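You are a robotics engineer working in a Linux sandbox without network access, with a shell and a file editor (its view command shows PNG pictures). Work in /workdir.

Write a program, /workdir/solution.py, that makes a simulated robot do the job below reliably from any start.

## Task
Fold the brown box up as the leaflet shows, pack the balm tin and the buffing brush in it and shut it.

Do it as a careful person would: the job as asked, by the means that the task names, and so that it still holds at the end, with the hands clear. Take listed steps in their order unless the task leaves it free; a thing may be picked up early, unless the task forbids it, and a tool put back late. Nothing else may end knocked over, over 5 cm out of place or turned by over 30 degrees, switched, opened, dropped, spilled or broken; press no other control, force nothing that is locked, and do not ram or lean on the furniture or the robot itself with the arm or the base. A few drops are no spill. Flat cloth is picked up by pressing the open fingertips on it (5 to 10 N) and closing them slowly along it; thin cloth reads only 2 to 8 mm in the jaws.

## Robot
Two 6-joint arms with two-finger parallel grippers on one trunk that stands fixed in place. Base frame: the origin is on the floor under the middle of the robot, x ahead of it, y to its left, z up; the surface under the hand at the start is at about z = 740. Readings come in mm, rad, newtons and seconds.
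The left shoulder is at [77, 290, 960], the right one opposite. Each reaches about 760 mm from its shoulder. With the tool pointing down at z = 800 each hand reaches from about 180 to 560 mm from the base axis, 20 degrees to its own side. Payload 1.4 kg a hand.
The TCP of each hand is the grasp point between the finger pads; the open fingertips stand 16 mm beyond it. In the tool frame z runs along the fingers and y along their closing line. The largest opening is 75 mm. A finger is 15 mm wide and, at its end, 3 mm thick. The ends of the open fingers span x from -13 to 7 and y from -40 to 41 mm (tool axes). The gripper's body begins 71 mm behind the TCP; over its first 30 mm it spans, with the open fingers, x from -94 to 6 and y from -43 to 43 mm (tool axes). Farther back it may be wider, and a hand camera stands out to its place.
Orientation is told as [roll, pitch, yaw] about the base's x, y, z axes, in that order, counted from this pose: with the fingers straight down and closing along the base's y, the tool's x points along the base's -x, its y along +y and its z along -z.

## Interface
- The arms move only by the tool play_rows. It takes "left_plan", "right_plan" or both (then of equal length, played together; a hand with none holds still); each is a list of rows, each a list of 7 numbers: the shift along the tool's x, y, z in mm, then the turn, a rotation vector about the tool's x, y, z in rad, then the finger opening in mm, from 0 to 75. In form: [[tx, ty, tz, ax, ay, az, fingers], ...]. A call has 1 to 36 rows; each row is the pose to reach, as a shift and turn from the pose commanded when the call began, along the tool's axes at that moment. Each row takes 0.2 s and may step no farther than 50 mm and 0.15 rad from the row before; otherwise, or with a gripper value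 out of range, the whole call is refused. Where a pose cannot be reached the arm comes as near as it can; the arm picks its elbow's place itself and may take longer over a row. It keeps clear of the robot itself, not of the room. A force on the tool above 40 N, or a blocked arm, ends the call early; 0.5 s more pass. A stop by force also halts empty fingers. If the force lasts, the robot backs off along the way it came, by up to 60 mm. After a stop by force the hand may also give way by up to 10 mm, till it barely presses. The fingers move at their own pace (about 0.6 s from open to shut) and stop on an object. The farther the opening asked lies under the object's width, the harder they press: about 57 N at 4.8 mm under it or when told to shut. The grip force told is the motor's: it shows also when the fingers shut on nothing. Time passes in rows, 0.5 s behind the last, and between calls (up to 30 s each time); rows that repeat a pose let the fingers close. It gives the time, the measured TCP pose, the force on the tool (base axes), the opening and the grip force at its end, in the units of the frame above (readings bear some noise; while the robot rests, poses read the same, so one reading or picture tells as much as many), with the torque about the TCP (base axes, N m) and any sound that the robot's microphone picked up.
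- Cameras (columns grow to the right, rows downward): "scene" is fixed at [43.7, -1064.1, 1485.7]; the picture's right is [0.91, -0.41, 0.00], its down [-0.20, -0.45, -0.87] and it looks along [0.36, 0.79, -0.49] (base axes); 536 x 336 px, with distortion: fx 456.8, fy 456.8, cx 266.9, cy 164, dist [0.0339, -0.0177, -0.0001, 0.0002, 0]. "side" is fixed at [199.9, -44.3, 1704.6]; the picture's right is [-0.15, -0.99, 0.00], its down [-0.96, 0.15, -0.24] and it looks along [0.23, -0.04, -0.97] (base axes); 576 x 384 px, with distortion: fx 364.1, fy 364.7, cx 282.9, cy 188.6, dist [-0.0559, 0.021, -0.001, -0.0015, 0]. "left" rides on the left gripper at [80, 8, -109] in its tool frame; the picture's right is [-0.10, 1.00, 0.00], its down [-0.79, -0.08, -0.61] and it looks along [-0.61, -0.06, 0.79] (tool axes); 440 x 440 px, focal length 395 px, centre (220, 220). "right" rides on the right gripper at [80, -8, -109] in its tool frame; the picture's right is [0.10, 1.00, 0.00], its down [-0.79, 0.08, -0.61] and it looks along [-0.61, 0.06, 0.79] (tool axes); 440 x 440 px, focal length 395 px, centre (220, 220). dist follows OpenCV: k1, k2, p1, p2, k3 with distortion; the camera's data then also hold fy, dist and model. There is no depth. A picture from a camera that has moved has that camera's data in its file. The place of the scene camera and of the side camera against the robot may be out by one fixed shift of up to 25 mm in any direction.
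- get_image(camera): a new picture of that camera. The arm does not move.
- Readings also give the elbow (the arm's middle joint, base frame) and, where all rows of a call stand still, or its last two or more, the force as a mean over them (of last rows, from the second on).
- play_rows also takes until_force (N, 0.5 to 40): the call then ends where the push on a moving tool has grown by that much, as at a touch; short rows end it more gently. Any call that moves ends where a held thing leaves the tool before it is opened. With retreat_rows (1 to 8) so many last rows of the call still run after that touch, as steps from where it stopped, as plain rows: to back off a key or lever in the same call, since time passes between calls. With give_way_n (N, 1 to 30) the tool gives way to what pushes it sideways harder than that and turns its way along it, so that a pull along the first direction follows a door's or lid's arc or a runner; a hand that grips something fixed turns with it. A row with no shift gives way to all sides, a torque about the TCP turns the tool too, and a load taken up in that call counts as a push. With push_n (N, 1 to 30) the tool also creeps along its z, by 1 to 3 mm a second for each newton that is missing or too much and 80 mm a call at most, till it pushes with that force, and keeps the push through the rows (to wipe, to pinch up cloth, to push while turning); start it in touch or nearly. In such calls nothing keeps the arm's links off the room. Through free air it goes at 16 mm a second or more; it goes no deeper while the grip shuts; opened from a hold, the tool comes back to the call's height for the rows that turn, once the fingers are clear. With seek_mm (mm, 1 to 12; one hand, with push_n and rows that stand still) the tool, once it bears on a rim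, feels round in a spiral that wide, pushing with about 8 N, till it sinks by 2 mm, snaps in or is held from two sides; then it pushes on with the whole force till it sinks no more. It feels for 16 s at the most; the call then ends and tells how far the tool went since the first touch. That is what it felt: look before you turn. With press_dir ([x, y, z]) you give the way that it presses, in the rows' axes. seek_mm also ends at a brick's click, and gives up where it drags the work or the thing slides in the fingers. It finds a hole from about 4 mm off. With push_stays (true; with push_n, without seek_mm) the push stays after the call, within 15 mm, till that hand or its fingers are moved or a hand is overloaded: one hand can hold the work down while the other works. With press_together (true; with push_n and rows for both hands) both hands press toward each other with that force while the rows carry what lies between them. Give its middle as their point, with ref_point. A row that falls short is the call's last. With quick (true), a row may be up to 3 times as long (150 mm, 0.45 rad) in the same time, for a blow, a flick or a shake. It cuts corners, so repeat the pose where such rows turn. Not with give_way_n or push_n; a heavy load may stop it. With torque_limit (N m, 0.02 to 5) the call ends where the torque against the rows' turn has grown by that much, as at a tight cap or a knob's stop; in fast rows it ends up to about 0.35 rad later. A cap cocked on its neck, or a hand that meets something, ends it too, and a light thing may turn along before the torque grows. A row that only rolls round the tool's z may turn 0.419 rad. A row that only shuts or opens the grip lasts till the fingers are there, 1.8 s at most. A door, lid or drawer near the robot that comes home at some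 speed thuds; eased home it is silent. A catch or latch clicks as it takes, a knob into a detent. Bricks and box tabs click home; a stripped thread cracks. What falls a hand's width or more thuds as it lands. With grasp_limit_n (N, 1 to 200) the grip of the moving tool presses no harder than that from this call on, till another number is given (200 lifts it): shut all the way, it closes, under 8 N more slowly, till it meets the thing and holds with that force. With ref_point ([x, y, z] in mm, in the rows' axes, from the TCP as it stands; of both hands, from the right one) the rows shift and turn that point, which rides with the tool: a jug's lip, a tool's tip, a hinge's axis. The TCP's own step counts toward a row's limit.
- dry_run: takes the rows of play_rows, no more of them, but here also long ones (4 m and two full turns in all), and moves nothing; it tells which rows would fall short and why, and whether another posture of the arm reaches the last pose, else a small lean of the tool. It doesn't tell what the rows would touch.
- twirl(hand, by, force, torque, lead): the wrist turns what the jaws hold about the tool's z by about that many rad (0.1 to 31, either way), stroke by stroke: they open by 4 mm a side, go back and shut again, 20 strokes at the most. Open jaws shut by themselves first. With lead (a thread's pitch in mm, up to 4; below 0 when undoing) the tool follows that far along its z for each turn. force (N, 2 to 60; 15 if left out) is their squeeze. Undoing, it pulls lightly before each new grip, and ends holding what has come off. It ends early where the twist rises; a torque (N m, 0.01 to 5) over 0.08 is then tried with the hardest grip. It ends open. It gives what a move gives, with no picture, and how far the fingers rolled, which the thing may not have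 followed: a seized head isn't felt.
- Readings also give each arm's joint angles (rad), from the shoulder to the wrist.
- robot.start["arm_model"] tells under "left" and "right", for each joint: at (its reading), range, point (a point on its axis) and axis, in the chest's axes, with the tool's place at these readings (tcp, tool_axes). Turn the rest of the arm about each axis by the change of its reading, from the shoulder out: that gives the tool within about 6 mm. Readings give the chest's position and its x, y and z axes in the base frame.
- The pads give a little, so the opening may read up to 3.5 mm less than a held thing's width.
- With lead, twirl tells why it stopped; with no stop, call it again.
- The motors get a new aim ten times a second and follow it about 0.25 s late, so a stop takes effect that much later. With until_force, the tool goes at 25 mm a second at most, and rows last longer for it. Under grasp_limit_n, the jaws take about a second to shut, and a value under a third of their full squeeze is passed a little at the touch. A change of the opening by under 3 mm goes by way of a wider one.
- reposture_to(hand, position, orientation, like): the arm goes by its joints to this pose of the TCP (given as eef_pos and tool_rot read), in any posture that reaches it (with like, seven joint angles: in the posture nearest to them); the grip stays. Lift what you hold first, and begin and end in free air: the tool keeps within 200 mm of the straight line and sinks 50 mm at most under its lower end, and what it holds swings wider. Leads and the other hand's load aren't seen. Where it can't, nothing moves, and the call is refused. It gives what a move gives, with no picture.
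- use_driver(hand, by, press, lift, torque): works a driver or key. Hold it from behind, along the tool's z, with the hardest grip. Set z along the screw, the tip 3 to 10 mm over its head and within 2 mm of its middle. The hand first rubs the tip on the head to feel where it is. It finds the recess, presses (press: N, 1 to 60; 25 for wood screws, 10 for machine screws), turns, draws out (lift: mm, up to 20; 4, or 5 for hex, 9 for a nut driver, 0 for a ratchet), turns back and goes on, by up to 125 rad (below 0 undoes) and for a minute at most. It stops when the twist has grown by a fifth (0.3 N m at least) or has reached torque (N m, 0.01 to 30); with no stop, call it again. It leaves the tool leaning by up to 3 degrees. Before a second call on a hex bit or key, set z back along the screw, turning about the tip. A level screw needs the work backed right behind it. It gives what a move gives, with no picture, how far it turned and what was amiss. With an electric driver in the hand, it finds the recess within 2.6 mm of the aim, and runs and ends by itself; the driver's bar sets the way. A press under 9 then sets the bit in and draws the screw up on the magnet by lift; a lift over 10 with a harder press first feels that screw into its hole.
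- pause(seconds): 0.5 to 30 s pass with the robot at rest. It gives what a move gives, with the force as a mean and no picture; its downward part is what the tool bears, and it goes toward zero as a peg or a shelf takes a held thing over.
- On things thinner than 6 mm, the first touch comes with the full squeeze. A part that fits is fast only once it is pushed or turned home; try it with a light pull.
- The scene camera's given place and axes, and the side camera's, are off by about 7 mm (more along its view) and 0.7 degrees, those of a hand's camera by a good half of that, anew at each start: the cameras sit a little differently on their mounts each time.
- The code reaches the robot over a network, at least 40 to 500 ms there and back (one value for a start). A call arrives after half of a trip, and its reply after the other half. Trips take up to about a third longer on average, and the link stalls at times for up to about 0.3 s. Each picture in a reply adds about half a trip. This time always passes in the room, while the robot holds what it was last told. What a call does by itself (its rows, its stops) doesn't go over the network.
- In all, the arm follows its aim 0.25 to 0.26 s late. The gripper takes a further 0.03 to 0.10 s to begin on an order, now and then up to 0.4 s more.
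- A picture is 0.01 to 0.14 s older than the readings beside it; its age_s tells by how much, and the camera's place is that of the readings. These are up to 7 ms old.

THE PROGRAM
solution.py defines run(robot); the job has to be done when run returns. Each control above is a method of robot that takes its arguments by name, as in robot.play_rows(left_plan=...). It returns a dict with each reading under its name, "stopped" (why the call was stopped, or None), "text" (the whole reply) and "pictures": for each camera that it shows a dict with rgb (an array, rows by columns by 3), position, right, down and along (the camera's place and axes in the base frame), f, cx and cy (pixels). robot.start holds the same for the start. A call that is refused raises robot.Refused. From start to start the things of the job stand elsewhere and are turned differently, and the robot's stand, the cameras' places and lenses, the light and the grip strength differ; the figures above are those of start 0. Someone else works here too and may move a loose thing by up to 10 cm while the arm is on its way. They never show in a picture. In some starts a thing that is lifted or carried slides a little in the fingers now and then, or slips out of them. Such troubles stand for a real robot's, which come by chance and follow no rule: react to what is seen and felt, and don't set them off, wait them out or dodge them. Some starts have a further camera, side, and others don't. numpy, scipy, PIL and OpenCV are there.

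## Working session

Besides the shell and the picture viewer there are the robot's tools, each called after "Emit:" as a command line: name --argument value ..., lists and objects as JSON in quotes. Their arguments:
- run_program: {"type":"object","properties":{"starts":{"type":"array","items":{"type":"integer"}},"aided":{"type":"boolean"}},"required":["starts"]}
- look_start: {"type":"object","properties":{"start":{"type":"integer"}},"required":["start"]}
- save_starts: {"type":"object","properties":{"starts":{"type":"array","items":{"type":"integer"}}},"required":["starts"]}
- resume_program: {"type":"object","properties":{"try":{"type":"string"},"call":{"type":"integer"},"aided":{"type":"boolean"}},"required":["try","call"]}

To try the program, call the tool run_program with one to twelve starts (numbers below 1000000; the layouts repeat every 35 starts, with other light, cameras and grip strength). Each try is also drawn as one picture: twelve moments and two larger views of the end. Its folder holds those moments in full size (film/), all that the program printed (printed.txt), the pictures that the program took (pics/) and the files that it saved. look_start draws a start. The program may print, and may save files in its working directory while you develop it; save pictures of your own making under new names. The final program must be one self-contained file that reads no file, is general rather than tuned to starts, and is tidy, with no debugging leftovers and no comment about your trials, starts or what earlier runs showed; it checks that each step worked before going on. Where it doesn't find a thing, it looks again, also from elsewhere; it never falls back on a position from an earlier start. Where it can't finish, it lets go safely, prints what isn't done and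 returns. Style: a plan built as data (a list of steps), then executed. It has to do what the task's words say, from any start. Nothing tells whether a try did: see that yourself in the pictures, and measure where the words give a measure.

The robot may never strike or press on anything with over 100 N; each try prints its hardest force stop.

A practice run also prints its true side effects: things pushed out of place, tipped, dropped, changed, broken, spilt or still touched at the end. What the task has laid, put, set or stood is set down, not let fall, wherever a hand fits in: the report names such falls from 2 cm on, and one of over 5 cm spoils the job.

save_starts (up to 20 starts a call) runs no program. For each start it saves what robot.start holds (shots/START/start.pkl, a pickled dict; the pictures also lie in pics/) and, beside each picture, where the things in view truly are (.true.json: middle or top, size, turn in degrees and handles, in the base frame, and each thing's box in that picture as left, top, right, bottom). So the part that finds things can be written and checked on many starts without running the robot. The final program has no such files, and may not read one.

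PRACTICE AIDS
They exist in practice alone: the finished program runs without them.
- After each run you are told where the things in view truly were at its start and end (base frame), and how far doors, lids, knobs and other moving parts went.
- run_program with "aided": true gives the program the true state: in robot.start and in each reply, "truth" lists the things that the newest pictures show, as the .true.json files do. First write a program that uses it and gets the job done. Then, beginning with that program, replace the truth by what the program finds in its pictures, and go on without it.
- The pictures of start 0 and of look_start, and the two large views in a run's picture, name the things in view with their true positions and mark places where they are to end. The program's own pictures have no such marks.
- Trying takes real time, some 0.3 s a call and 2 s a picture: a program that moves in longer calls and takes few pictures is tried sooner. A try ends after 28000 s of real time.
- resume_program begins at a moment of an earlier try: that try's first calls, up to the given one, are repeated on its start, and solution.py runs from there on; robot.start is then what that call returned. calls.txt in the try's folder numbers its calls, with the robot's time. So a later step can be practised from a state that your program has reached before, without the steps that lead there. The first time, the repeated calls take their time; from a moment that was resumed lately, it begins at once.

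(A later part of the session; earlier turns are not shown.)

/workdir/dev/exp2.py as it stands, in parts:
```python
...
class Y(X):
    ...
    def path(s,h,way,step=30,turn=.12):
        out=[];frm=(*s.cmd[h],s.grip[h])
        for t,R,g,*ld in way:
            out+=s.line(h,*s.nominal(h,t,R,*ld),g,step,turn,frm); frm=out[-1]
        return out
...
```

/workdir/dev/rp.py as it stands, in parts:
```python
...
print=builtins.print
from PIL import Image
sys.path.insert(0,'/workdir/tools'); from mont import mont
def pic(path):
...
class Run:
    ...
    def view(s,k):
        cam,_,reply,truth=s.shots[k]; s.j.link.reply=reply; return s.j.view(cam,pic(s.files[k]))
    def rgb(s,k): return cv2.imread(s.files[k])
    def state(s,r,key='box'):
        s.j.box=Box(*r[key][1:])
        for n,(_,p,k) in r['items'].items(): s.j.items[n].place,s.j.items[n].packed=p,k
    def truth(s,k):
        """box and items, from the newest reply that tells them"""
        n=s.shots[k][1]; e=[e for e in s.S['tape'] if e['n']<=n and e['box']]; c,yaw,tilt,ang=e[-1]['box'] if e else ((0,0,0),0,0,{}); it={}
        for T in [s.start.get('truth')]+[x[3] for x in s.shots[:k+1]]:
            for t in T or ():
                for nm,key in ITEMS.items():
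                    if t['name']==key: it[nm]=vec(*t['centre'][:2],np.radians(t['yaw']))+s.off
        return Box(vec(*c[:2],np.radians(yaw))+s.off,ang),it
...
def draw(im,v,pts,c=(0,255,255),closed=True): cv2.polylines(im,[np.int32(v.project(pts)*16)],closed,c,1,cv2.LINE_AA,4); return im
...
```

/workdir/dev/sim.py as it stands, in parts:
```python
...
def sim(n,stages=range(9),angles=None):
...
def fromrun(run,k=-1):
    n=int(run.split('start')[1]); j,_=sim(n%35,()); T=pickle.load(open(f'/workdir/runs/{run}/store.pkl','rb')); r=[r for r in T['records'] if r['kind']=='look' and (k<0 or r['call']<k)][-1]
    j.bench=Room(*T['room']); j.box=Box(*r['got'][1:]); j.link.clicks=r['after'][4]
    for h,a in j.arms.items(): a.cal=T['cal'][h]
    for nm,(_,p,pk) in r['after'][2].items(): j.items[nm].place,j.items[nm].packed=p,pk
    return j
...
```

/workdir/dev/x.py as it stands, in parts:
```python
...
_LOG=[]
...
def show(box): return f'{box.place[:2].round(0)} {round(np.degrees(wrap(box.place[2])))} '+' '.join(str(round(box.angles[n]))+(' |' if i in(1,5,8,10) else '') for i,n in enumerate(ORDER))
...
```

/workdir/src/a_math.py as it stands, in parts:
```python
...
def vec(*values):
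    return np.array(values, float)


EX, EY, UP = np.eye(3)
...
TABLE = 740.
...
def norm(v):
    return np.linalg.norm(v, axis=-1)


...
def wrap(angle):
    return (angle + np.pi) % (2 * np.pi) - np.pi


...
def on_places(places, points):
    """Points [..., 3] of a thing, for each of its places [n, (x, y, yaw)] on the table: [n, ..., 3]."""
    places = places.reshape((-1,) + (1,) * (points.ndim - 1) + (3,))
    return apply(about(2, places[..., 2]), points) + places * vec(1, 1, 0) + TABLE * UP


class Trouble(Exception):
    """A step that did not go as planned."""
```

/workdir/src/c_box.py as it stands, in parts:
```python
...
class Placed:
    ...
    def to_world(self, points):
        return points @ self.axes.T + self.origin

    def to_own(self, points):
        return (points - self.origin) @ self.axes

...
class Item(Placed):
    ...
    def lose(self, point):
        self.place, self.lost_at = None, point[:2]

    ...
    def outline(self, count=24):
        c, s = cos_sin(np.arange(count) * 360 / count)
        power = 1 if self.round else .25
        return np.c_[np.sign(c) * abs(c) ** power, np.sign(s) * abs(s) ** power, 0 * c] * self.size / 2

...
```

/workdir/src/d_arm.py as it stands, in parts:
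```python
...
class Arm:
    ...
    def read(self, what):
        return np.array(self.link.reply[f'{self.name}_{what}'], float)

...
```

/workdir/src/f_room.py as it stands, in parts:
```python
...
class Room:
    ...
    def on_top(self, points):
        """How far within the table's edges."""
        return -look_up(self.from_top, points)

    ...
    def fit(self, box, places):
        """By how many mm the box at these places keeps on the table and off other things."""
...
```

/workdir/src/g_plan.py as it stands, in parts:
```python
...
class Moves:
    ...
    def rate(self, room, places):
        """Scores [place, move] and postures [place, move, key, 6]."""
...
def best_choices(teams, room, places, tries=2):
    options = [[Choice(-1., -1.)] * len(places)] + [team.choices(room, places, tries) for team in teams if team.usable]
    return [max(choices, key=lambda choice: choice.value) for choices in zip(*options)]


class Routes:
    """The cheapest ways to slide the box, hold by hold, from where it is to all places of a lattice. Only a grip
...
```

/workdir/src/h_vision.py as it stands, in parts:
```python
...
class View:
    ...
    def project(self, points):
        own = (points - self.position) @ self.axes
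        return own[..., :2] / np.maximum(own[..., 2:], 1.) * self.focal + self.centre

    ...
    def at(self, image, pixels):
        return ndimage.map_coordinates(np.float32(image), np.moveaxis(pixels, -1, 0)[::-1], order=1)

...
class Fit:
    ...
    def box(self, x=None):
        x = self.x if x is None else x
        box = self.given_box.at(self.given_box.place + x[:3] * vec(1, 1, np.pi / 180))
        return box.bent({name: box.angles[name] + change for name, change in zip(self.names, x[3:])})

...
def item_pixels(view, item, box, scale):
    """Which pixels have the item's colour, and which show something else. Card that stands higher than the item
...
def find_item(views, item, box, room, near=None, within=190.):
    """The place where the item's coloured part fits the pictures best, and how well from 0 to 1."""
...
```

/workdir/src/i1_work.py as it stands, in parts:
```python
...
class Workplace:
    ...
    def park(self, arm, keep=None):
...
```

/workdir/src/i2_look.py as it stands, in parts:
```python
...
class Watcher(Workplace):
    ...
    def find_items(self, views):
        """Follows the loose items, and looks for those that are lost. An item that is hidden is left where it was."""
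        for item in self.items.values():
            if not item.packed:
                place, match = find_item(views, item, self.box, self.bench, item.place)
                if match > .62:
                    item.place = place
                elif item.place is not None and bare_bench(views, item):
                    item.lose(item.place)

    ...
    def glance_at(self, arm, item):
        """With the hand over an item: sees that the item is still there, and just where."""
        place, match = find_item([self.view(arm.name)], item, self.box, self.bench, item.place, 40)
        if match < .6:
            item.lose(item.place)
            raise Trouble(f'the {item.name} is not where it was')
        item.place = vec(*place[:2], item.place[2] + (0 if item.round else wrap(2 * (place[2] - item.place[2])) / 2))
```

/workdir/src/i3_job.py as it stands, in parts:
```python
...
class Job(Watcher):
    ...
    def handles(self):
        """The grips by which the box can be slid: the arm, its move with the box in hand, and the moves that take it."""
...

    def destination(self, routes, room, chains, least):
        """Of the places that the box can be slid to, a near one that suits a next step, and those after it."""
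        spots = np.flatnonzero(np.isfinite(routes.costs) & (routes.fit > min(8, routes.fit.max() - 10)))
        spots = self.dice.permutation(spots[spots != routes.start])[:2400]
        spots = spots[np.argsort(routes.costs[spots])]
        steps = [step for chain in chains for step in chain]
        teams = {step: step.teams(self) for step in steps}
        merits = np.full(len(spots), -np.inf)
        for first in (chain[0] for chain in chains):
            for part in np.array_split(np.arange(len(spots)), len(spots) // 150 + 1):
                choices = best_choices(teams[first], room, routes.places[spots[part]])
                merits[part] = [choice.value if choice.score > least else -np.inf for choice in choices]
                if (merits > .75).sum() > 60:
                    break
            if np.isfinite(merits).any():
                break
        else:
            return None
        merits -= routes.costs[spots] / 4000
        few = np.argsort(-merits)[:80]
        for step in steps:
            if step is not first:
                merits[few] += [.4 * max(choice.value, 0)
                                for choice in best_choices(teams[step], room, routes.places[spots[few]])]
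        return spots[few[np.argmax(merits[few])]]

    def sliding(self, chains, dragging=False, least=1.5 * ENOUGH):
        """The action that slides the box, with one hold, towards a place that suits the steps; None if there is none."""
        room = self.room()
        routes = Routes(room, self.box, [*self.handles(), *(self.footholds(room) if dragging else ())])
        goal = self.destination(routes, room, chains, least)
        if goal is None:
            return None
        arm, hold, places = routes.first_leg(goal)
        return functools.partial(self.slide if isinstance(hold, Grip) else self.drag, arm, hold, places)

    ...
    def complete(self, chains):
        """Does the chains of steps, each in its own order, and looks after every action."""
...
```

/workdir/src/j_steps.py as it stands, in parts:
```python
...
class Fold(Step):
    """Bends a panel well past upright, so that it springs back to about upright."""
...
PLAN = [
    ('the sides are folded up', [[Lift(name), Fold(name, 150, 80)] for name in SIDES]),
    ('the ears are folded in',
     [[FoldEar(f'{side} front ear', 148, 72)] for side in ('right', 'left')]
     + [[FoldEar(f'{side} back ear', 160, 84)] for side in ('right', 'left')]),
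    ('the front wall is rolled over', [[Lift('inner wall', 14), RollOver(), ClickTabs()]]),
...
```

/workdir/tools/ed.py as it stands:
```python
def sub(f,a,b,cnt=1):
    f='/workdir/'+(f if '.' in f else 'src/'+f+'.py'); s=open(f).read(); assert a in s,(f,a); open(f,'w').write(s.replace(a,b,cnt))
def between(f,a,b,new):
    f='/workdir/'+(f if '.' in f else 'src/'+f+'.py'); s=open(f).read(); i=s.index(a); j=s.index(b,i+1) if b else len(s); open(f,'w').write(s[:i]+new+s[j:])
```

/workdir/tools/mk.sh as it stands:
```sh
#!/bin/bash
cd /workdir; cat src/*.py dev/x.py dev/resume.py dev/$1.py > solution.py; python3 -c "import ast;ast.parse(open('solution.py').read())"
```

```bash
cd /workdir && export OMP_NUM_THREADS=1 OPENBLAS_NUM_THREADS=1 && cat > /tmp/a1.py <<'E'
import sys; sys.argv=['x']
exec(open('/workdir/dev/sim.py').read().split("if __name__")[0])
import builtins; P=builtins.print
j=fromrun('091_start88')
st=Fold('left wing',156,84)
room=j.room()
H=list(j.handles())
routes=Routes(room,j.box,H)
teams=st.teams(j)
ch=best_choices(teams,room,routes.places)
sc=np.array([c.score for c in ch])
for k in np.argsort(-sc)[:14]: P(routes.places[k][:2].round(),round(np.degrees(routes.places[k][2])),sc[k].round(2),round(ch[k].value,2),routes.fit[k].round(),routes.costs[k].round(), ch[k].arm and ch[k].arm.name)
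P('start fit',routes.fit[routes.start], routes.fit.max())
for t in teams:
    s,q=t.work.rate(room,j.box.place[None]); k=np.argmax(s[0]); P(t.work.hand,s[0].max(), room.on_top(on_places(j.box.place[None],t.work.feet))[0,k])
    s,q=t.work.rate(room,vec(437,-190,np.radians(123))[None]); k=np.argmax(s[0]); P(t.work.hand,s[0].max())
P(j.sliding([[st]]))
for k in (467,483,501,519):
    j=fromrun('091_start88',k+1); room=j.room(); teams=st.teams(j)
    P(k,show(j.box),best_choices(teams,room,vec(437,-190,np.radians(123))[None])[0].score, sum(len(t.work.moves) for t in teams))
E
python3 /tmp/a1.py; grep -n "def edge_grips" -A22 src/e_moves.py; grep -n "^class Grip" -A48 src/e_moves.py
```

```text
[ 561. -491.] 432 1.0 0.5 0.0 1229.0 right
[ 286. -391.] 252 1.0 0.35 4.0 1584.0 right
[ 286. -366.] 242 0.92 0.07 3.0 1499.0 right
[ 336. -141.] 332 0.6 -0.25 7.0 1483.0 right
[ 461. -316.] 462 0.39 0.02 7.0 713.0 right
[ 461. -291.] 462 0.35 -0.02 2.0 688.0 right
[411.   9.] 142 0.33 0.03 7.0 861.0 right
[411. -16.] 142 0.27 -0.03 7.0 782.0 right
[411. -41.] 142 0.19 -0.11 7.0 729.0 right
[411. -66.] 142 0.1 -0.2 9.0 683.0 right
[ 461. -291.] 442 -1.0 -1.0 8.0 701.0 None
[ 461. -291.] 452 -1.0 -1.0 11.0 680.0 None
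[ 461. -266.] 442 -1.0 -1.0 1.0 676.0 None
[ 461. -266.] 452 -1.0 -1.0 10.0 659.0 None
start fit 10.154566474973393 84.28029435212909
left -37.541666666666664 [121.19  79.31]
left -37.541666666666664
right 0.019443344619867277 [121.19  79.31]
right 0.15512455511467352
None
467 [ 406. -138.] 33 91 87 | 83 93 88 94 | 89 85 95 | 0 1 | 24 20 1 0.17994899388712382 178
483 [ 416. -141.] 33 89 87 | 83 93 88 94 | 89 85 95 | 0 1 | 91 20 1 0.16977894055257367 179
501 [ 413. -141.] 33 90 88 | 83 93 88 94 | 90 85 95 | 0 1 | 91 19 1 0.1640153211839197 179
519 [ 412. -140.] 33 90 88 | 84 93 88 94 | 89 85 95 | 0 0 | 91 19 1 0.1438217829180735 179
116:def edge_grips(box, name, pitches, alongs):
117-    slopes = [0] + [slope for slope in SLOPES if slope > box.bend(name) + 1]
118-    return [Grip(box, name, *how) for how in itertools.product(pitches, FLIPS, alongs, slopes[-len(SLOPES):])]
119-
120-
121-class EarGrip(Grip):
122-    """The fingers come down on an ear's upper edge."""
123-
124-    def __init__(self, box, name, pitch, flip):
125-        super().__init__(box, name, pitch, flip)
126-        self.edge = PANELS[self.panel.parent].outward
127-        self.spot = self.panel.hinge + 32 * self.panel.outward + 3 * self.edge
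128-        self.level = about(2, np.radians(pitch)) @ tool_axes(-self.edge, flip * UP)
129-
130-
131-def pressing_ways(spots, height, tilts=(0, 25, 42, 52)):
132-    """Shut fingers that stand on the spots, leaning and rolled every way; each with its lean in degrees."""
133-    for tilt in tilts:
134-        for azimuth, roll in itertools.product(range(0, 360, 45) if tilt else [0], range(0, 360, 90)):
135-            axes = leaning(tilt, azimuth) @ about(2, np.radians(roll)) @ HAND_DOWN
136-            for x, y in spots:
137-                yield Way(vec(x, y, height - lowest_corner(axes, 0)), axes, 0.), tilt
138-
62:class Grip:
63-    """The fingers take a panel by its free edge. On a low panel they come in steeper, with one finger along the
64-    table, and turn the panel into line as they shut."""
65-
66-    DEPTH = 14.
67-
68-    def __init__(self, box, name, pitch, flip, along=0., slope=0.):
69-        self.name, self.panel, self.edge, self.slope = name, PANELS[name], PANELS[name].outward, slope
70-        self.level = about(2, np.radians(pitch)) @ tool_axes(-self.edge, flip * UP)
71-        self.depth = self.DEPTH
72-        if slope:
73-            axes = turn(self.panel.along * np.radians(slope)) @ self.level
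74-            under = self.panel.length * cos_sin(box.bend(name))[1] + lowest_corner(axes, 0) - 1
75-            self.depth = min(under / cos_sin(slope)[1], self.DEPTH + 2)
76-        self.spot = self.panel.hinge + (self.panel.length - self.depth) * self.edge + along * self.panel.along
77-        self.cost = (abs(pitch) * .006 + abs(along) * .004 + max(slope - SLOPES[0], 0) * .012
78-                     + max(self.DEPTH - 2 - self.depth, 0) * .05)
79-
80-    def way(self, box, angle=None, gap=0., off=1.5):
81-        """On the panel, or so far off its edge, with the panel as it is or at the angle."""
82-        box = box if angle is None else box.bent(creases(self.name, angle))
83-        rotation, shift = box.folds()[self.name]
84-        return Way(rotation @ (self.spot + off * self.edge) + shift, rotation @ self.level, gap)
85-
86-    def lowest(self, box):
87-        return max(self.slope, box.bend(self.name)) if self.slope else box.bend(self.name)
88-
89-    def wedged(self, box, angle, spare=0.):
90-        """With the panel at this angle: the lower finger at its edge, and the upper one so far from touching it."""
91-        low, high = (box.bent(creases(self.name, a)) for a in (angle, self.lowest(box)))
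92-        edge = self.spot + self.depth * self.edge
93-        skew = self.depth * np.tan(np.radians(self.lowest(box) - angle)) + spare
94-        shift = low.point(self.name, edge) - high.point(self.name, edge) + high.folds()[self.name][0][:, 2] * skew / 2
95-        return self.way(high).moved(shift, CARD + skew)
96-
97-    def open_ways(self, box):
98-        """Before the edge, close to it, and astride the panel."""
99-        low = self.lowest(box) > box.bend(self.name)
100-        if low:
101-            astride = self.wedged(box, box.bend(self.name), 18.)
102-            astride = astride.moved(self.edge * 6 / cos_sin(self.slope)[1], round(astride.gap))
103-        else:
104-            astride = self.way(box, gap=26., off=0.)
105-        return [astride.back(40), astride.back(self.depth / 2 + 2 + 15 * (not low)), astride]
106-
107-    def closing_ways(self, box):
108-        """From astride the panel until the fingers are shut on it."""
109-        angle, shut = box.bend(self.name), self.way(box, self.lowest(box))
110-        if self.lowest(box) == angle:
```

```bash
cd /workdir && cat > /tmp/e1.py <<'E'
import sys; sys.path.insert(0,'/workdir/tools')
from ed import *
sub('i3_job','def destination(self, routes, room, chains, least):','def destination(self, routes, room, chains, least, margin):')
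sub('i3_job','(routes.fit > min(8, routes.fit.max() - 10))','(routes.fit > min(margin, routes.fit.max() - 10))')
sub('i3_job','''        """The action that slides the box, with one hold, towards a place that suits the steps; None if there is none."""''','''        """The action that slides the box, with one hold, towards a place that suits the steps; None if there is none.
        Dragging is a last resort, and so are places where the box only just fits."""''')
sub('i3_job','goal = self.destination(routes, room, chains, least)','goal = self.destination(routes, room, chains, least, 0 if dragging else 8)')
E
python3 /tmp/e1.py; grep -n "" runs/091_start66/log.txt | sed -n 1,60p | cut -c1-170; cat dev/rp.py | head -50; cat /tmp/b48.py
```

```text
1:survey off [-2.26 -2.03  0.42]  calls 56
2:lift left side R 1.0/1.0
3: #1 c73 [ 425. -188.] -177 0 19 | 1 0 0 0 | 0 0 0 | 0 0 | 1 0 0   
4:lift right side R 0.6/0.4
5: #3 c90 [ 416. -189.] -177 14 19 | 0 -1 0 0 | 0 0 0 | 0 0 | 1 0 1   
6:lift right side R 0.6/0.4
7: #5 c107 [ 412. -191.] -177 21 19 | 0 0 0 1 | 0 0 0 | 0 1 | 1 0 1   
8:set the tin right [358.  38.] to [ 290. -540.]
9: #6 c123 [ 412. -189.] -177 22 19 | 0 0 0 0 | 0 0 0 | 0 1 | 1 0 1   !d[ 0 -3]-0
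10:set the brush right [310. 150.] to [ 530. -540.]
11:While about to fold the right side: the brush is not where it was.
12: #7 c130 [ 412. -190.] -177 22 20 | 0 -1 0 0 | 0 0 0 | 0 0 | 1 0 1   ! brush None
13:set the brush right [310. 150.] to [ 530. -540.]
14:While about to fold the right side: the brush is not where it was.
15: #8 c144 [ 412. -190.] -177 22 20 | 0 -1 0 0 | 0 0 0 | 0 1 | 1 0 1   
16:set the brush right [310. 150.] to [ 530. -540.]
17:While about to fold the right side: the brush is not where it was.
18: #9 c151 [ 412. -191.] -177 22 19 | 0 -1 0 0 | 0 0 0 | 0 0 | 1 0 1   ! brush None
19:set the brush right [310. 150.] to [ 530. -540.]
20:While about to fold the right side: the brush is not where it was.
21: #10 c165 [ 413. -191.] -177 22 19 | 0 0 0 0 | 0 0 0 | 0 0 | 1 0 1   ! brush None
22:set the brush right [308. 150.] to [ 530. -540.]
23:While about to fold the right side: the brush is not where it was.
24: #11 c179 [ 413. -190.] -177 21 19 | 0 0 0 0 | 0 0 0 | 0 0 | 1 0 1   !d[-1 -2]-0 brush None
25:set the brush right [310. 150.] to [ 530. -540.]
26:While about to fold the right side: the brush is not where it was.
27: #12 c193 [ 413. -191.] -177 21 20 | 0 -1 0 0 | 0 0 0 | 0 0 | 1 0 2   ! brush None
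28:set the brush right [310. 150.] to [ 440. -540.]
29: #13 c216 [ 412. -190.] -177 21 19 | 0 -1 0 -1 | 0 0 0 | 0 0 | 1 0 2   
30:slide right press to [ 437. -190.] -177 goal [ 412. -265.] 93 cost 2028 of 1971
31: #15 c228 [ 417. -191.] -177 22 18 | 0 -1 0 0 | 0 0 0 | 0 1 | 2 0 2   
32:slide left right side57 to [467. -41.] 143 goal [417.  84.] 73 cost 1671 of 1908
33: #17 c244 [483. -56.] 143 47 19 | 0 0 0 -1 | 0 0 0 | 0 0 | 2 0 2   !d[ 0 -3]-1
34:fold right side R 1.0/0.8
35: #19 c260 [481. -58.] 143 87 19 | -10 0 -9 -1 | 1 1 1 | 0 1 | 2 0 2   
36:slide left right side to [406. -33.] 123 goal [406. -33.] 123 cost 612 of 3450
37: #21 c274 [413. -42.] 125 85 19 | -11 0 -10 0 | 1 0 0 | 0 1 | 2 0 2   
38:fold left side R 1.0/0.8
39:   glance #22 d[ 1 -2]-1
40: #23 c290 [423. -41.] 123 85 88 | -11 -10 -10 -11 | 0 0 0 | 0 0 | 1 0 2   
41:fold right front ear L 0.9/0.9
42:   glance #24 d[ 1 -3]-0
43: #25 c314 [423. -41.] 123 86 88 | 87 -11 -9 -11 | 0 0 0 | 0 0 | 1 0 1   
44:fold right back ear L 0.9/0.7
45: #27 c338 [424. -41.] 123 86 87 | 87 -11 96 -11 | 0 0 0 | 0 0 | 1 1 1   
46:slide right right side to [349. -16.] -177 goal [349. -16.] -177 cost 689 of 2325
47: #29 c351 [356. -20.] -178 85 87 | 87 -11 96 -11 | 0 0 0 | 0 0 | 1 0 2   
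48:fold left back ear R 1.0/0.9
49: #31 c374 [358. -20.] -179 85 87 | 87 -12 96 91 | 0 0 0 | 0 0 | 1 1 1   
50:fold left front ear L 1.0/0.8
51:   glance #32 d[-3 -3]-1
52: #33 c397 [358. -19.] -179 85 87 | 87 86 96 91 | 0 1 1 | 0 0 | 1 1 1   
53:lift inner wall R 1.0/0.6
54:   glance #34 d[ 0 -3]+0
55: #35 c411 [356. -19.] -178 85 87 | 87 86 96 90 | 1 0 7 | 0 0 | 1 0 1   ! wt-7 iw+8
56:lift inner wall R 0.8/0.6
57: #37 c427 [356. -30.] -178 85 87 | 87 86 96 89 | 1 2 9 | 0 0 | 1 0 1   ! wt-8 iw+8
58:lift inner wall R 1.0/0.7
59: #39 c443 [356. -47.] -178 85 87 | 87 86 96 89 | 1 8 11 | 0 0 | 1 0 1   ! wt-8 iw+8
60:roll front wall over L 0.3/0.0
import sys,glob,json,os
exec(''.join(open(f).read() for f in sorted(glob.glob('/workdir/src/*.py'))+['/workdir/dev/x.py']))
print=builtins.print
from PIL import Image
sys.path.insert(0,'/workdir/tools'); from mont import mont
def pic(path):
    d=json.load(open(path[:-4]+'.json')); d['rgb']=np.array(Image.open(path).convert('RGB')); return d
class Run:
    class Refused(Exception): pass
    def __init__(s,run):
        s.dir=glob.glob(f'/workdir/runs/{run}')[0]; S=s.S=pickle.load(open(s.dir+'/store.pkl','rb'))
        s.files=[f for f in sorted(glob.glob(s.dir+'/pics/*.png'),key=lambda f:int(os.path.basename(f).split('_')[0])) if '/000_' not in f]
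        s.shots=S['shots']; s.start=dict(S['start']); s.start['pictures']={c:pic(f'{s.dir}/pics/000_{c}.png') for c in('left','right','scene')}
        j=s.j=Job(s); s.records=S['records']; s.off=S['off']
        if S['room']:
            for h,a in j.arms.items(): a.cal=S['cal'][h]
            j.scene_twist=S['twist']; j.bench=Room(*S['room']); j.mapped=True
    def view(s,k):
        cam,_,reply,truth=s.shots[k]; s.j.link.reply=reply; return s.j.view(cam,pic(s.files[k]))
    def rgb(s,k): return cv2.imread(s.files[k])
    def state(s,r,key='box'):
        s.j.box=Box(*r[key][1:])
        for n,(_,p,k) in r['items'].items(): s.j.items[n].place,s.j.items[n].packed=p,k
    def truth(s,k):
        """box and items, from the newest reply that tells them"""
        n=s.shots[k][1]; e=[e for e in s.S['tape'] if e['n']<=n and e['box']]; c,yaw,tilt,ang=e[-1]['box'] if e else ((0,0,0),0,0,{}); it={}
        for T in [s.start.get('truth')]+[x[3] for x in s.shots[:k+1]]:
            for t in T or ():
                for nm,key in ITEMS.items():
                    if t['name']==key: it[nm]=vec(*t['centre'][:2],np.radians(t['yaw']))+s.off
        return Box(vec(*c[:2],np.radians(yaw))+s.off,ang),it
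    def solo(s):
        """numbers of the shots that belong to no record"""
        used={k for r in s.records for k in range(r['first'],r['last'])}
        return [k for k in range(s.records[0]['first'],len(s.shots)) if k not in used]
def draw(im,v,pts,c=(0,255,255),closed=True): cv2.polylines(im,[np.int32(v.project(pts)*16)],closed,c,1,cv2.LINE_AA,4); return im
def wire(im,v,box,c=(0,255,255)):
    f=box.folds()
    for n,p in PANELS.items(): draw(im,v,box.to_world(p.outline@f[n][0].T+f[n][1]),c)
    return im
import sys; sys.path.insert(0,'/workdir/dev')
from rp import *
R=Run('088_start48'); j=R.j; R.state(R.records[-1],'got'); it=j.items['brush']; it.place=None; it.tumbled=True
print(R.truth(150)[1])
ims=[]
for ks in ([144,145],[146,147,148],[149,150,151,152,153],[144],[145],[146],[147]):
    vs=[R.view(k) for k in ks]
    p,m=find_item(vs,it,j.box,j.bench); print(ks,p*vec(1,1,57.3),round(float(m),2))
for k in (144,145,146,147):
    v=R.view(k); own,other=item_pixels(v,it,j.box,1.); im=R.rgb(k); m=np.dstack([own*v.seen*255,other*v.seen*160,0*own]).astype(np.uint8); ims+= [cv2.resize(im,(440,440)),cv2.resize(m,(440,440))]
cv2.imwrite('/tmp/o.png',np.vstack([np.hstack(ims[:4]),np.hstack(ims[4:])]))
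# upright, with the tumbled model
for name in ('brush','tin'):
  for run in ('088_start48','088_start58','088_start51'):
    R=Run(run); j=R.j; o=[]
    for r in [r for r in R.records if r['kind']=='look' and not r['items'][name][2]][::5]:
        R.state(r,'got'); it=j.items[name]; it.tumbled=True; vs=[R.view(k) for k in range(r['first'],r['last'])][-2:]; t=R.truth(r['last']-1)[1][name]
        p,m=find_item(vs,it,j.box,j.bench,t); o.append(f'{norm((p-t)[:2]):.0f}/{m:.2f}')
    print(name,run,o)
```

```bash
cd /workdir && export OMP_NUM_THREADS=1 OPENBLAS_NUM_THREADS=1 && cat > /tmp/a2.py <<'E'
import sys; sys.path.insert(0,'/workdir/dev')
from rp import *
R=Run('091_start66'); j=R.j
solo=[k for k in R.solo() if R.shots[k][0]!='scene' and 120<R.shots[k][1]<220]
print([(k,R.shots[k][:2]) for k in solo])
r=[r for r in R.records if r['kind']=='look' and r['call']<=123][-1]; R.state(r,'got'); it=j.items['brush']
ims=[]
for k in solo:
    v=R.view(k); t=R.truth(k)[1]['brush']
    p,m=find_item([v],it,j.box,j.bench,t,40); print(k,R.shots[k][1],(p*vec(1,1,57.3)).round(),(t*vec(1,1,57.3)).round(),round(float(m),2))
    if R.shots[k][1] in (124,125,126,127,128,129) or R.shots[k][1]>190 and R.shots[k][1]<206:
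        own,other=item_pixels(v,it,j.box,1.); im=R.rgb(k); draw(im,v,it.at(t).to_world(it.outline()+it.size[2]*UP)); m=np.dstack([own*v.seen*255,other*v.seen*160,0*own]).astype(np.uint8); ims+= [np.vstack([im,m])]
cv2.imwrite('/tmp/o.png',cv2.resize(np.hstack(ims[:4]),None,fx=.7,fy=.7))
E
python3 /tmp/a2.py
```

```text
[(41, ('right', 125)), (44, ('left', 133)), (45, ('left', 135)), (47, ('right', 139)), (50, ('right', 146)), (53, ('left', 154)), (54, ('left', 156)), (56, ('right', 160)), (59, ('left', 168)), (60, ('left', 170)), (62, ('right', 174)), (65, ('left', 182)), (66, ('left', 184)), (68, ('right', 188)), (71, ('left', 196)), (72, ('left', 198)), (74, ('right', 202))]
41 125 [297. 152. 165.] [310. 147. -13.] 0.4
44 133 [310. 149. 168.] [310. 147. -13.] 0.98
45 135 [310. 149. 168.] [310. 147. -13.] 0.92
47 139 [312. 147. 168.] [310. 147. -13.] 0.43
50 146 [312. 147. 168.] [310. 147. -13.] 0.49
53 154 [310. 149. 168.] [310. 147. -13.] 0.91
54 156 [327. 117.  57.] [310. 147. -13.] 0.27
56 160 [312. 147. 168.] [310. 147. -13.] 0.49
59 168 [310. 149. 168.] [310. 147. -13.] 0.98
60 170 [345. 162.   0.] [310. 147. -13.] 0.15
62 174 [292. 157. 159.] [310. 147. -13.] 0.38
65 182 [310. 149. 168.] [310. 147. -13.] 0.91
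66 184 [312. 147. 168.] [310. 147. -13.] 0.89
68 188 [307. 149. 165.] [310. 147. -13.] 0.48
71 196 [315. 147. 168.] [310. 147. -13.] 0.75
72 198 [310. 149. 168.] [310. 147. -13.] 0.98
74 202 [312. 147. 165.] [310. 147. -13.] 0.63
```

View /tmp/o.png

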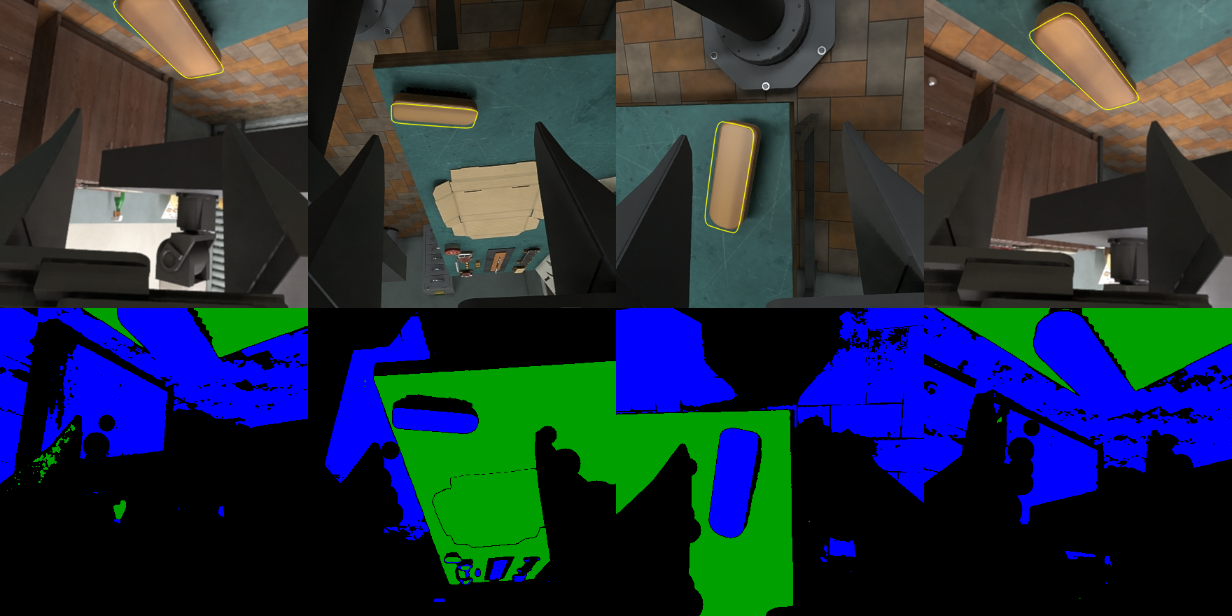

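```bash
cd /workdir && grep -n "^def grasps" -B3 -A32 src/e_moves.py; grep -n "mount" src/d_arm.py src/b_kin.py | head; grep -n "class Way" -A36 src/d_arm.py
```

```text
137-                yield Way(vec(x, y, height - lowest_corner(axes, 0)), axes, 0.), tilt
138-
139-
140:def grasps(item):
141-    """Ways to hold an item, in its own axes; each with its lean in degrees. A far block is taken by its near end."""
142-    for tilt, flip in itertools.product((0, 15, -15, 30, -30, 42, -42, 52, -52), FLIPS[:1] if item.round else FLIPS):
143-        axes = across_box(tilt, flip)
144-        for nearer in (0, 28) if abs(tilt) > 40 and not item.round else (0,):
145-            grasp = Way(vec(-nearer * np.sign(axes[0, 2]), 0, 19) + 10 * axes[:, 2], axes, 75.)
146-            centres, radii = grasp.balls('left')
147-            if (centres[:, 2] - radii).min() > 1:
148-                yield grasp, abs(tilt) + nearer
149-
150-
151-def outlook(grasp):
152-    """From here the hand's camera sees what the fingers are to grasp."""
153-    return grasp.back(60).moved(25 * UP)
154-
155-
156-def fork(finger, axes, gap, side, force=0 * UP):
157-    """Fingers that close across the box, with one of them at a point and the other to this side of it in y."""
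158-    across = axes[:, 1] * np.sign(axes[1, 1]) * side
159-    return Way(finger + gap / 2 * across - UP * lowest_corner(axes, -6), axes, gap, force)
160-
161-
162-def outside_of(box, name, along, reach, off=0.):
163-    """A point so far off the outside of a panel, and so far from its crease."""
164-    panel = PANELS[name]
165-    return box.point(name, vec(along, panel.hinge[1], -off) + reach * panel.outward)
166-
167-
168-def roll_over_ways(box, pitch, flip, along):
169-    """The leading finger scoops the inner wall up, unless it stands. The other then stands the front wall up from
170-    outside, and stays against it while the leading one carries the inner wall over and down to the floor."""
171-    front, bend = min(box.bend('front wall'), 85), min(box.bend('inner wall'), 120)
172-    if front < 30:
src/d_arm.py:53:        self.mount = (position - self.aim[0]) @ self.aim[1], self.aim[1].T @ axes
src/d_arm.py:84:        axes = axes @ self.mount[1].T
src/d_arm.py:85:        return self.nearest_posture(position - axes @ self.mount[0], axes)
src/d_arm.py:87:    def true_mount(self, cal):
src/d_arm.py:88:        return self.mount[0] + cal[6:9], turn(cal[9:12] / 1000) @ self.mount[1]
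src/d_arm.py:91:        (tcp, axes), (position, own) = true_pose(self.name, cal, q), self.true_mount(cal)
4:class Way:
5-    """A waypoint of the fingers' ends: place, tool axes, opening, and the force they are to exert at an offset."""
6-
7-    def __init__(self, tip, axes, gap, force=0 * UP, offset=0 * UP):
8-        self.tip, self.axes, self.gap, self.force, self.offset = tip, axes, gap, force, offset
9-
10-    def moved(self, shift=0 * UP, gap=None, force=0 * UP):
11-        return Way(self.tip + shift, self.axes, self.gap if gap is None else gap, force, self.offset)
12-
13-    def back(self, distance, gap=None):
14-        return self.moved(-distance * self.axes[:, 2], gap)
15-
16-    def on(self, thing):
17-        """From a thing's axes into the world's."""
18-        axes = thing.axes
19-        return Way(thing.to_world(self.tip), axes @ self.axes, self.gap, axes @ self.force, axes @ self.offset)
20-
21-    def seen_from(self, thing):
22-        return Way(thing.to_own(self.tip), thing.axes.T @ self.axes, self.gap)
23-
24-    def balls(self, hand):
25-        balls = tool_balls(hand, self.gap)
26-        return self.tip + (balls[:, :3] - TIP) @ self.axes.T, balls[:, 3]
27-
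28-
29-def subdivided(start, rows, step):
30-    """Rows of (TCP, axes, opening), with more put in so that none is longer than step mm."""
31-    tcp, axes = start
32-    fine = []
33-    for goal, goal_axes, gap in rows:
34-        spin = turn_vector(goal_axes @ axes.T)
35-        count = int(max(norm(goal - tcp) / step, norm(spin) / .14)) + 1
36-        fine += [(tcp + (goal - tcp) * t, turn(spin * t) @ axes, gap) for t in np.arange(1, count + 1) / count]
37-        tcp, axes = goal, goal_axes
38-    return fine
39-
40-
```

```bash
cd /workdir && export OMP_NUM_THREADS=1 OPENBLAS_NUM_THREADS=1 && cat > /tmp/e2.py <<'E'
import sys; sys.path.insert(0,'/workdir/tools')
from ed import *
sub('i2_look','''        if match < .6:
            item.lose(item.place)
            raise Trouble(f'the {item.name} is not where it was')
        item.place = vec(*place[:2], item.place[2] + (0 if item.round else wrap(2 * (place[2] - item.place[2])) / 2))
''','''        if match > .6:
            item.place = vec(*place[:2], item.place[2] + (not item.round) * wrap(2 * (place[2] - item.place[2])) / 2)
        elif match < .3 or norm((place - item.place)[:2]) > 15:
            item.lose(item.place)
            raise Trouble(f'the {item.name} is not where it was')
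''')
sub('i2_look','''"""With the hand over an item: sees that the item is still there, and just where."""''','''"""With the hand over an item: sees that the item is still there and, if enough of it shows, just where."""''')
E
python3 /tmp/e2.py; cat > /tmp/a3.py <<'E'
import sys; sys.path.insert(0,'/workdir/dev')
from rp import *
rows=[]
for run,name in (('091_start109','brush'),('091_start97','tin'),('091_start135','tin'),('091_start69','brush')):
    R=Run(run); j=R.j; r=[r for r in R.records if r['kind']=='look'][-1]; R.state(r,'got'); it=j.items[name]; it.place=None; it.tumbled=True
    ks=list(range(r['first'],min(r['last']+3,len(R.shots)))); t=R.truth(ks[-1])[1][name]
    print(run,(t*vec(1,1,57.3)).round(), j.box.to_own(vec(*t[:2],TABLE)).round(),[(k,R.shots[k][0]) for k in ks])
    vs=[R.view(k) for k in ks]
    for sel in ([vs[:2],vs[2:]]+[[v] for v in vs]):
        p,m=find_item(sel,it,j.box,j.bench,t); print('   ',len(sel),(p*vec(1,1,57.3)).round(),round(float(m),2))
    ims=[]
    for k,v in list(zip(ks,vs)):
        if v.camera=='scene': continue
        own,other=item_pixels(v,it,j.box,1.); im=R.rgb(k); m=np.dstack([own*v.seen*255,other*v.seen*160,0*own]).astype(np.uint8)
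        c=np.int32(v.project(vec(*t[:2],TABLE+20)[None])[0]).clip(110,330); cut=lambda a:a[c[1]-110:c[1]+110,c[0]-110:c[0]+110]
        ims+=[cut(im),cut(m)]
    ims=(ims+[ims[0]*0]*6)[:6]; rows.append(np.hstack(ims))
cv2.imwrite('/tmp/o.png',np.vstack(rows))
E
python3 /tmp/a3.py
```

```text
091_start109 [ 299. -179.  149.] [51. 24.  0.] [(165, 'left'), (166, 'scene'), (167, 'right'), (168, 'right'), (169, 'scene')]
    2 [ 301. -182.  144.] 0.54
    3 [ 299. -182.  138.] 0.47
    1 [ 304. -182.  144.] 0.65
    1 [351. -37.  33.] 0.43
    1 [ 294. -189.  150.] 0.32
    1 [ 304. -182.  144.] 0.56
    1 [354. -37.  33.] 0.4
091_start97 [ 351. -107. -156.] [-45. -90.   0.] [(127, 'right'), (128, 'scene'), (129, 'right'), (130, 'right'), (131, 'scene')]
    2 [ 281. -260.    0.] 0.47
    3 [361. -97.   0.] 0.5
    1 [ 281. -262.    0.] 0.42
    1 [509. -90.   0.] 0.36
    1 [356. -95.   0.] 0.36
    1 [ 366. -110.    0.] 0.54
    1 [ 459. -205.    0.] 0.29
091_start135 [ 373. -181.   10.] [16. 46.  0.] [(195, 'right'), (196, 'scene'), (197, 'right'), (198, 'right'), (199, 'scene')]
    2 [ 368. -168.    0.] 0.35
    3 [ 263. -111.    0.] 0.27
    1 [ 368. -171.    0.] 0.48
    1 [325. -66.   0.] 0.3
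    1 [ 378. -128.    0.] 0.27
    1 [ 375. -166.    0.] 0.37
    1 [ 263. -111.    0.] 0.29
091_start69 [ 328. -188. -132.] [-71. -47.   0.] [(155, 'right'), (156, 'scene'), (157, 'left'), (158, 'left'), (159, 'scene')]
    2 [ 445. -225.  177.] 0.32
    3 [ 323. -138.   18.] 0.45
    1 [295. -73. 132.] 0.25
    1 [ 325. -138.   18.] 0.45
    1 [ 483. -100.    0.] 0.08
    1 [ 468. -173.   90.] 0.03
    1 [ 323. -138.   18.] 0.45
```

View /tmp/o.png

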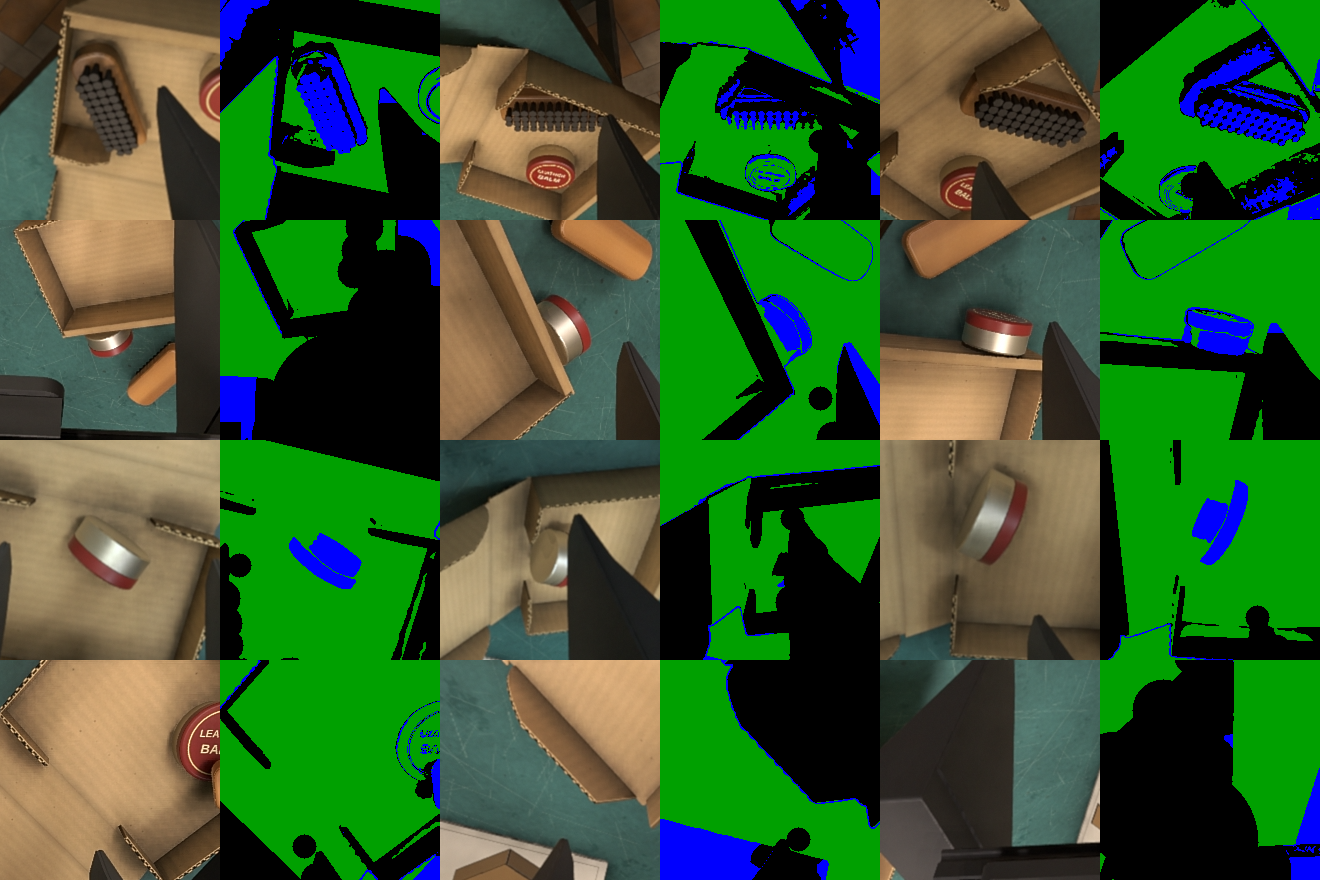

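```bash
cd /workdir && export OMP_NUM_THREADS=1 OPENBLAS_NUM_THREADS=1 && cat > /tmp/e3.py <<'E'
import sys; sys.path.insert(0,'/workdir/tools')
from ed import *
sub('i2_look','if match > .62:','if match > (.5 if item.tumbled else .62):')
E
python3 /tmp/e3.py; cat > /tmp/a1.py <<'E'
import sys; sys.argv=['x']
exec(open('/workdir/dev/sim.py').read().split("if __name__")[0])
import builtins; P=builtins.print
j=fromrun('091_start88',484); _LOG.clear()
for a in j.arms.values(): j.park(a)
try:
    for k,(t,ch) in enumerate(PLAN):
        if k>=3: j.complete(ch)
    P('ok')
except Exception as e: P(repr(e))
P('\n'.join(l for l in _LOG if not l.startswith('  look')))
E
timeout 280 python3 /tmp/a1.py; tools/mk.sh f1; cat dev/f1.py
```

```text
ok
set the tin right [ 588. -450.] to [ 260. -540.]
set the brush right [ 560. -538.] to [ 710. -540.]
slide right left side to [ 466. -316.] 103 goal [ 466. -316.] 103 cost 785 of 1351
fold left wing R 0.4/0.1
slide right right side to [ 416. -216.] 163 goal [ 416. -216.] 163 cost 844 of 1271
lift flap R 1.0/1.0
fold flap R 1.0/0.7
raise lid and back wall R 0.3/0.2
pack tin R 1.0/1.0
set the brush right [ 710. -540.] to [410. -60.]
pack brush R 1.0/1.0
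slide right right side to [366.   9.] 173 goal [366.   9.] 173 cost 754 of 2962
shut lid R 1.0/0.9
def main(j,L,R):
    j.survey()
    for title,chains in PLAN: j.complete(chains)
    j.withdraw()
```

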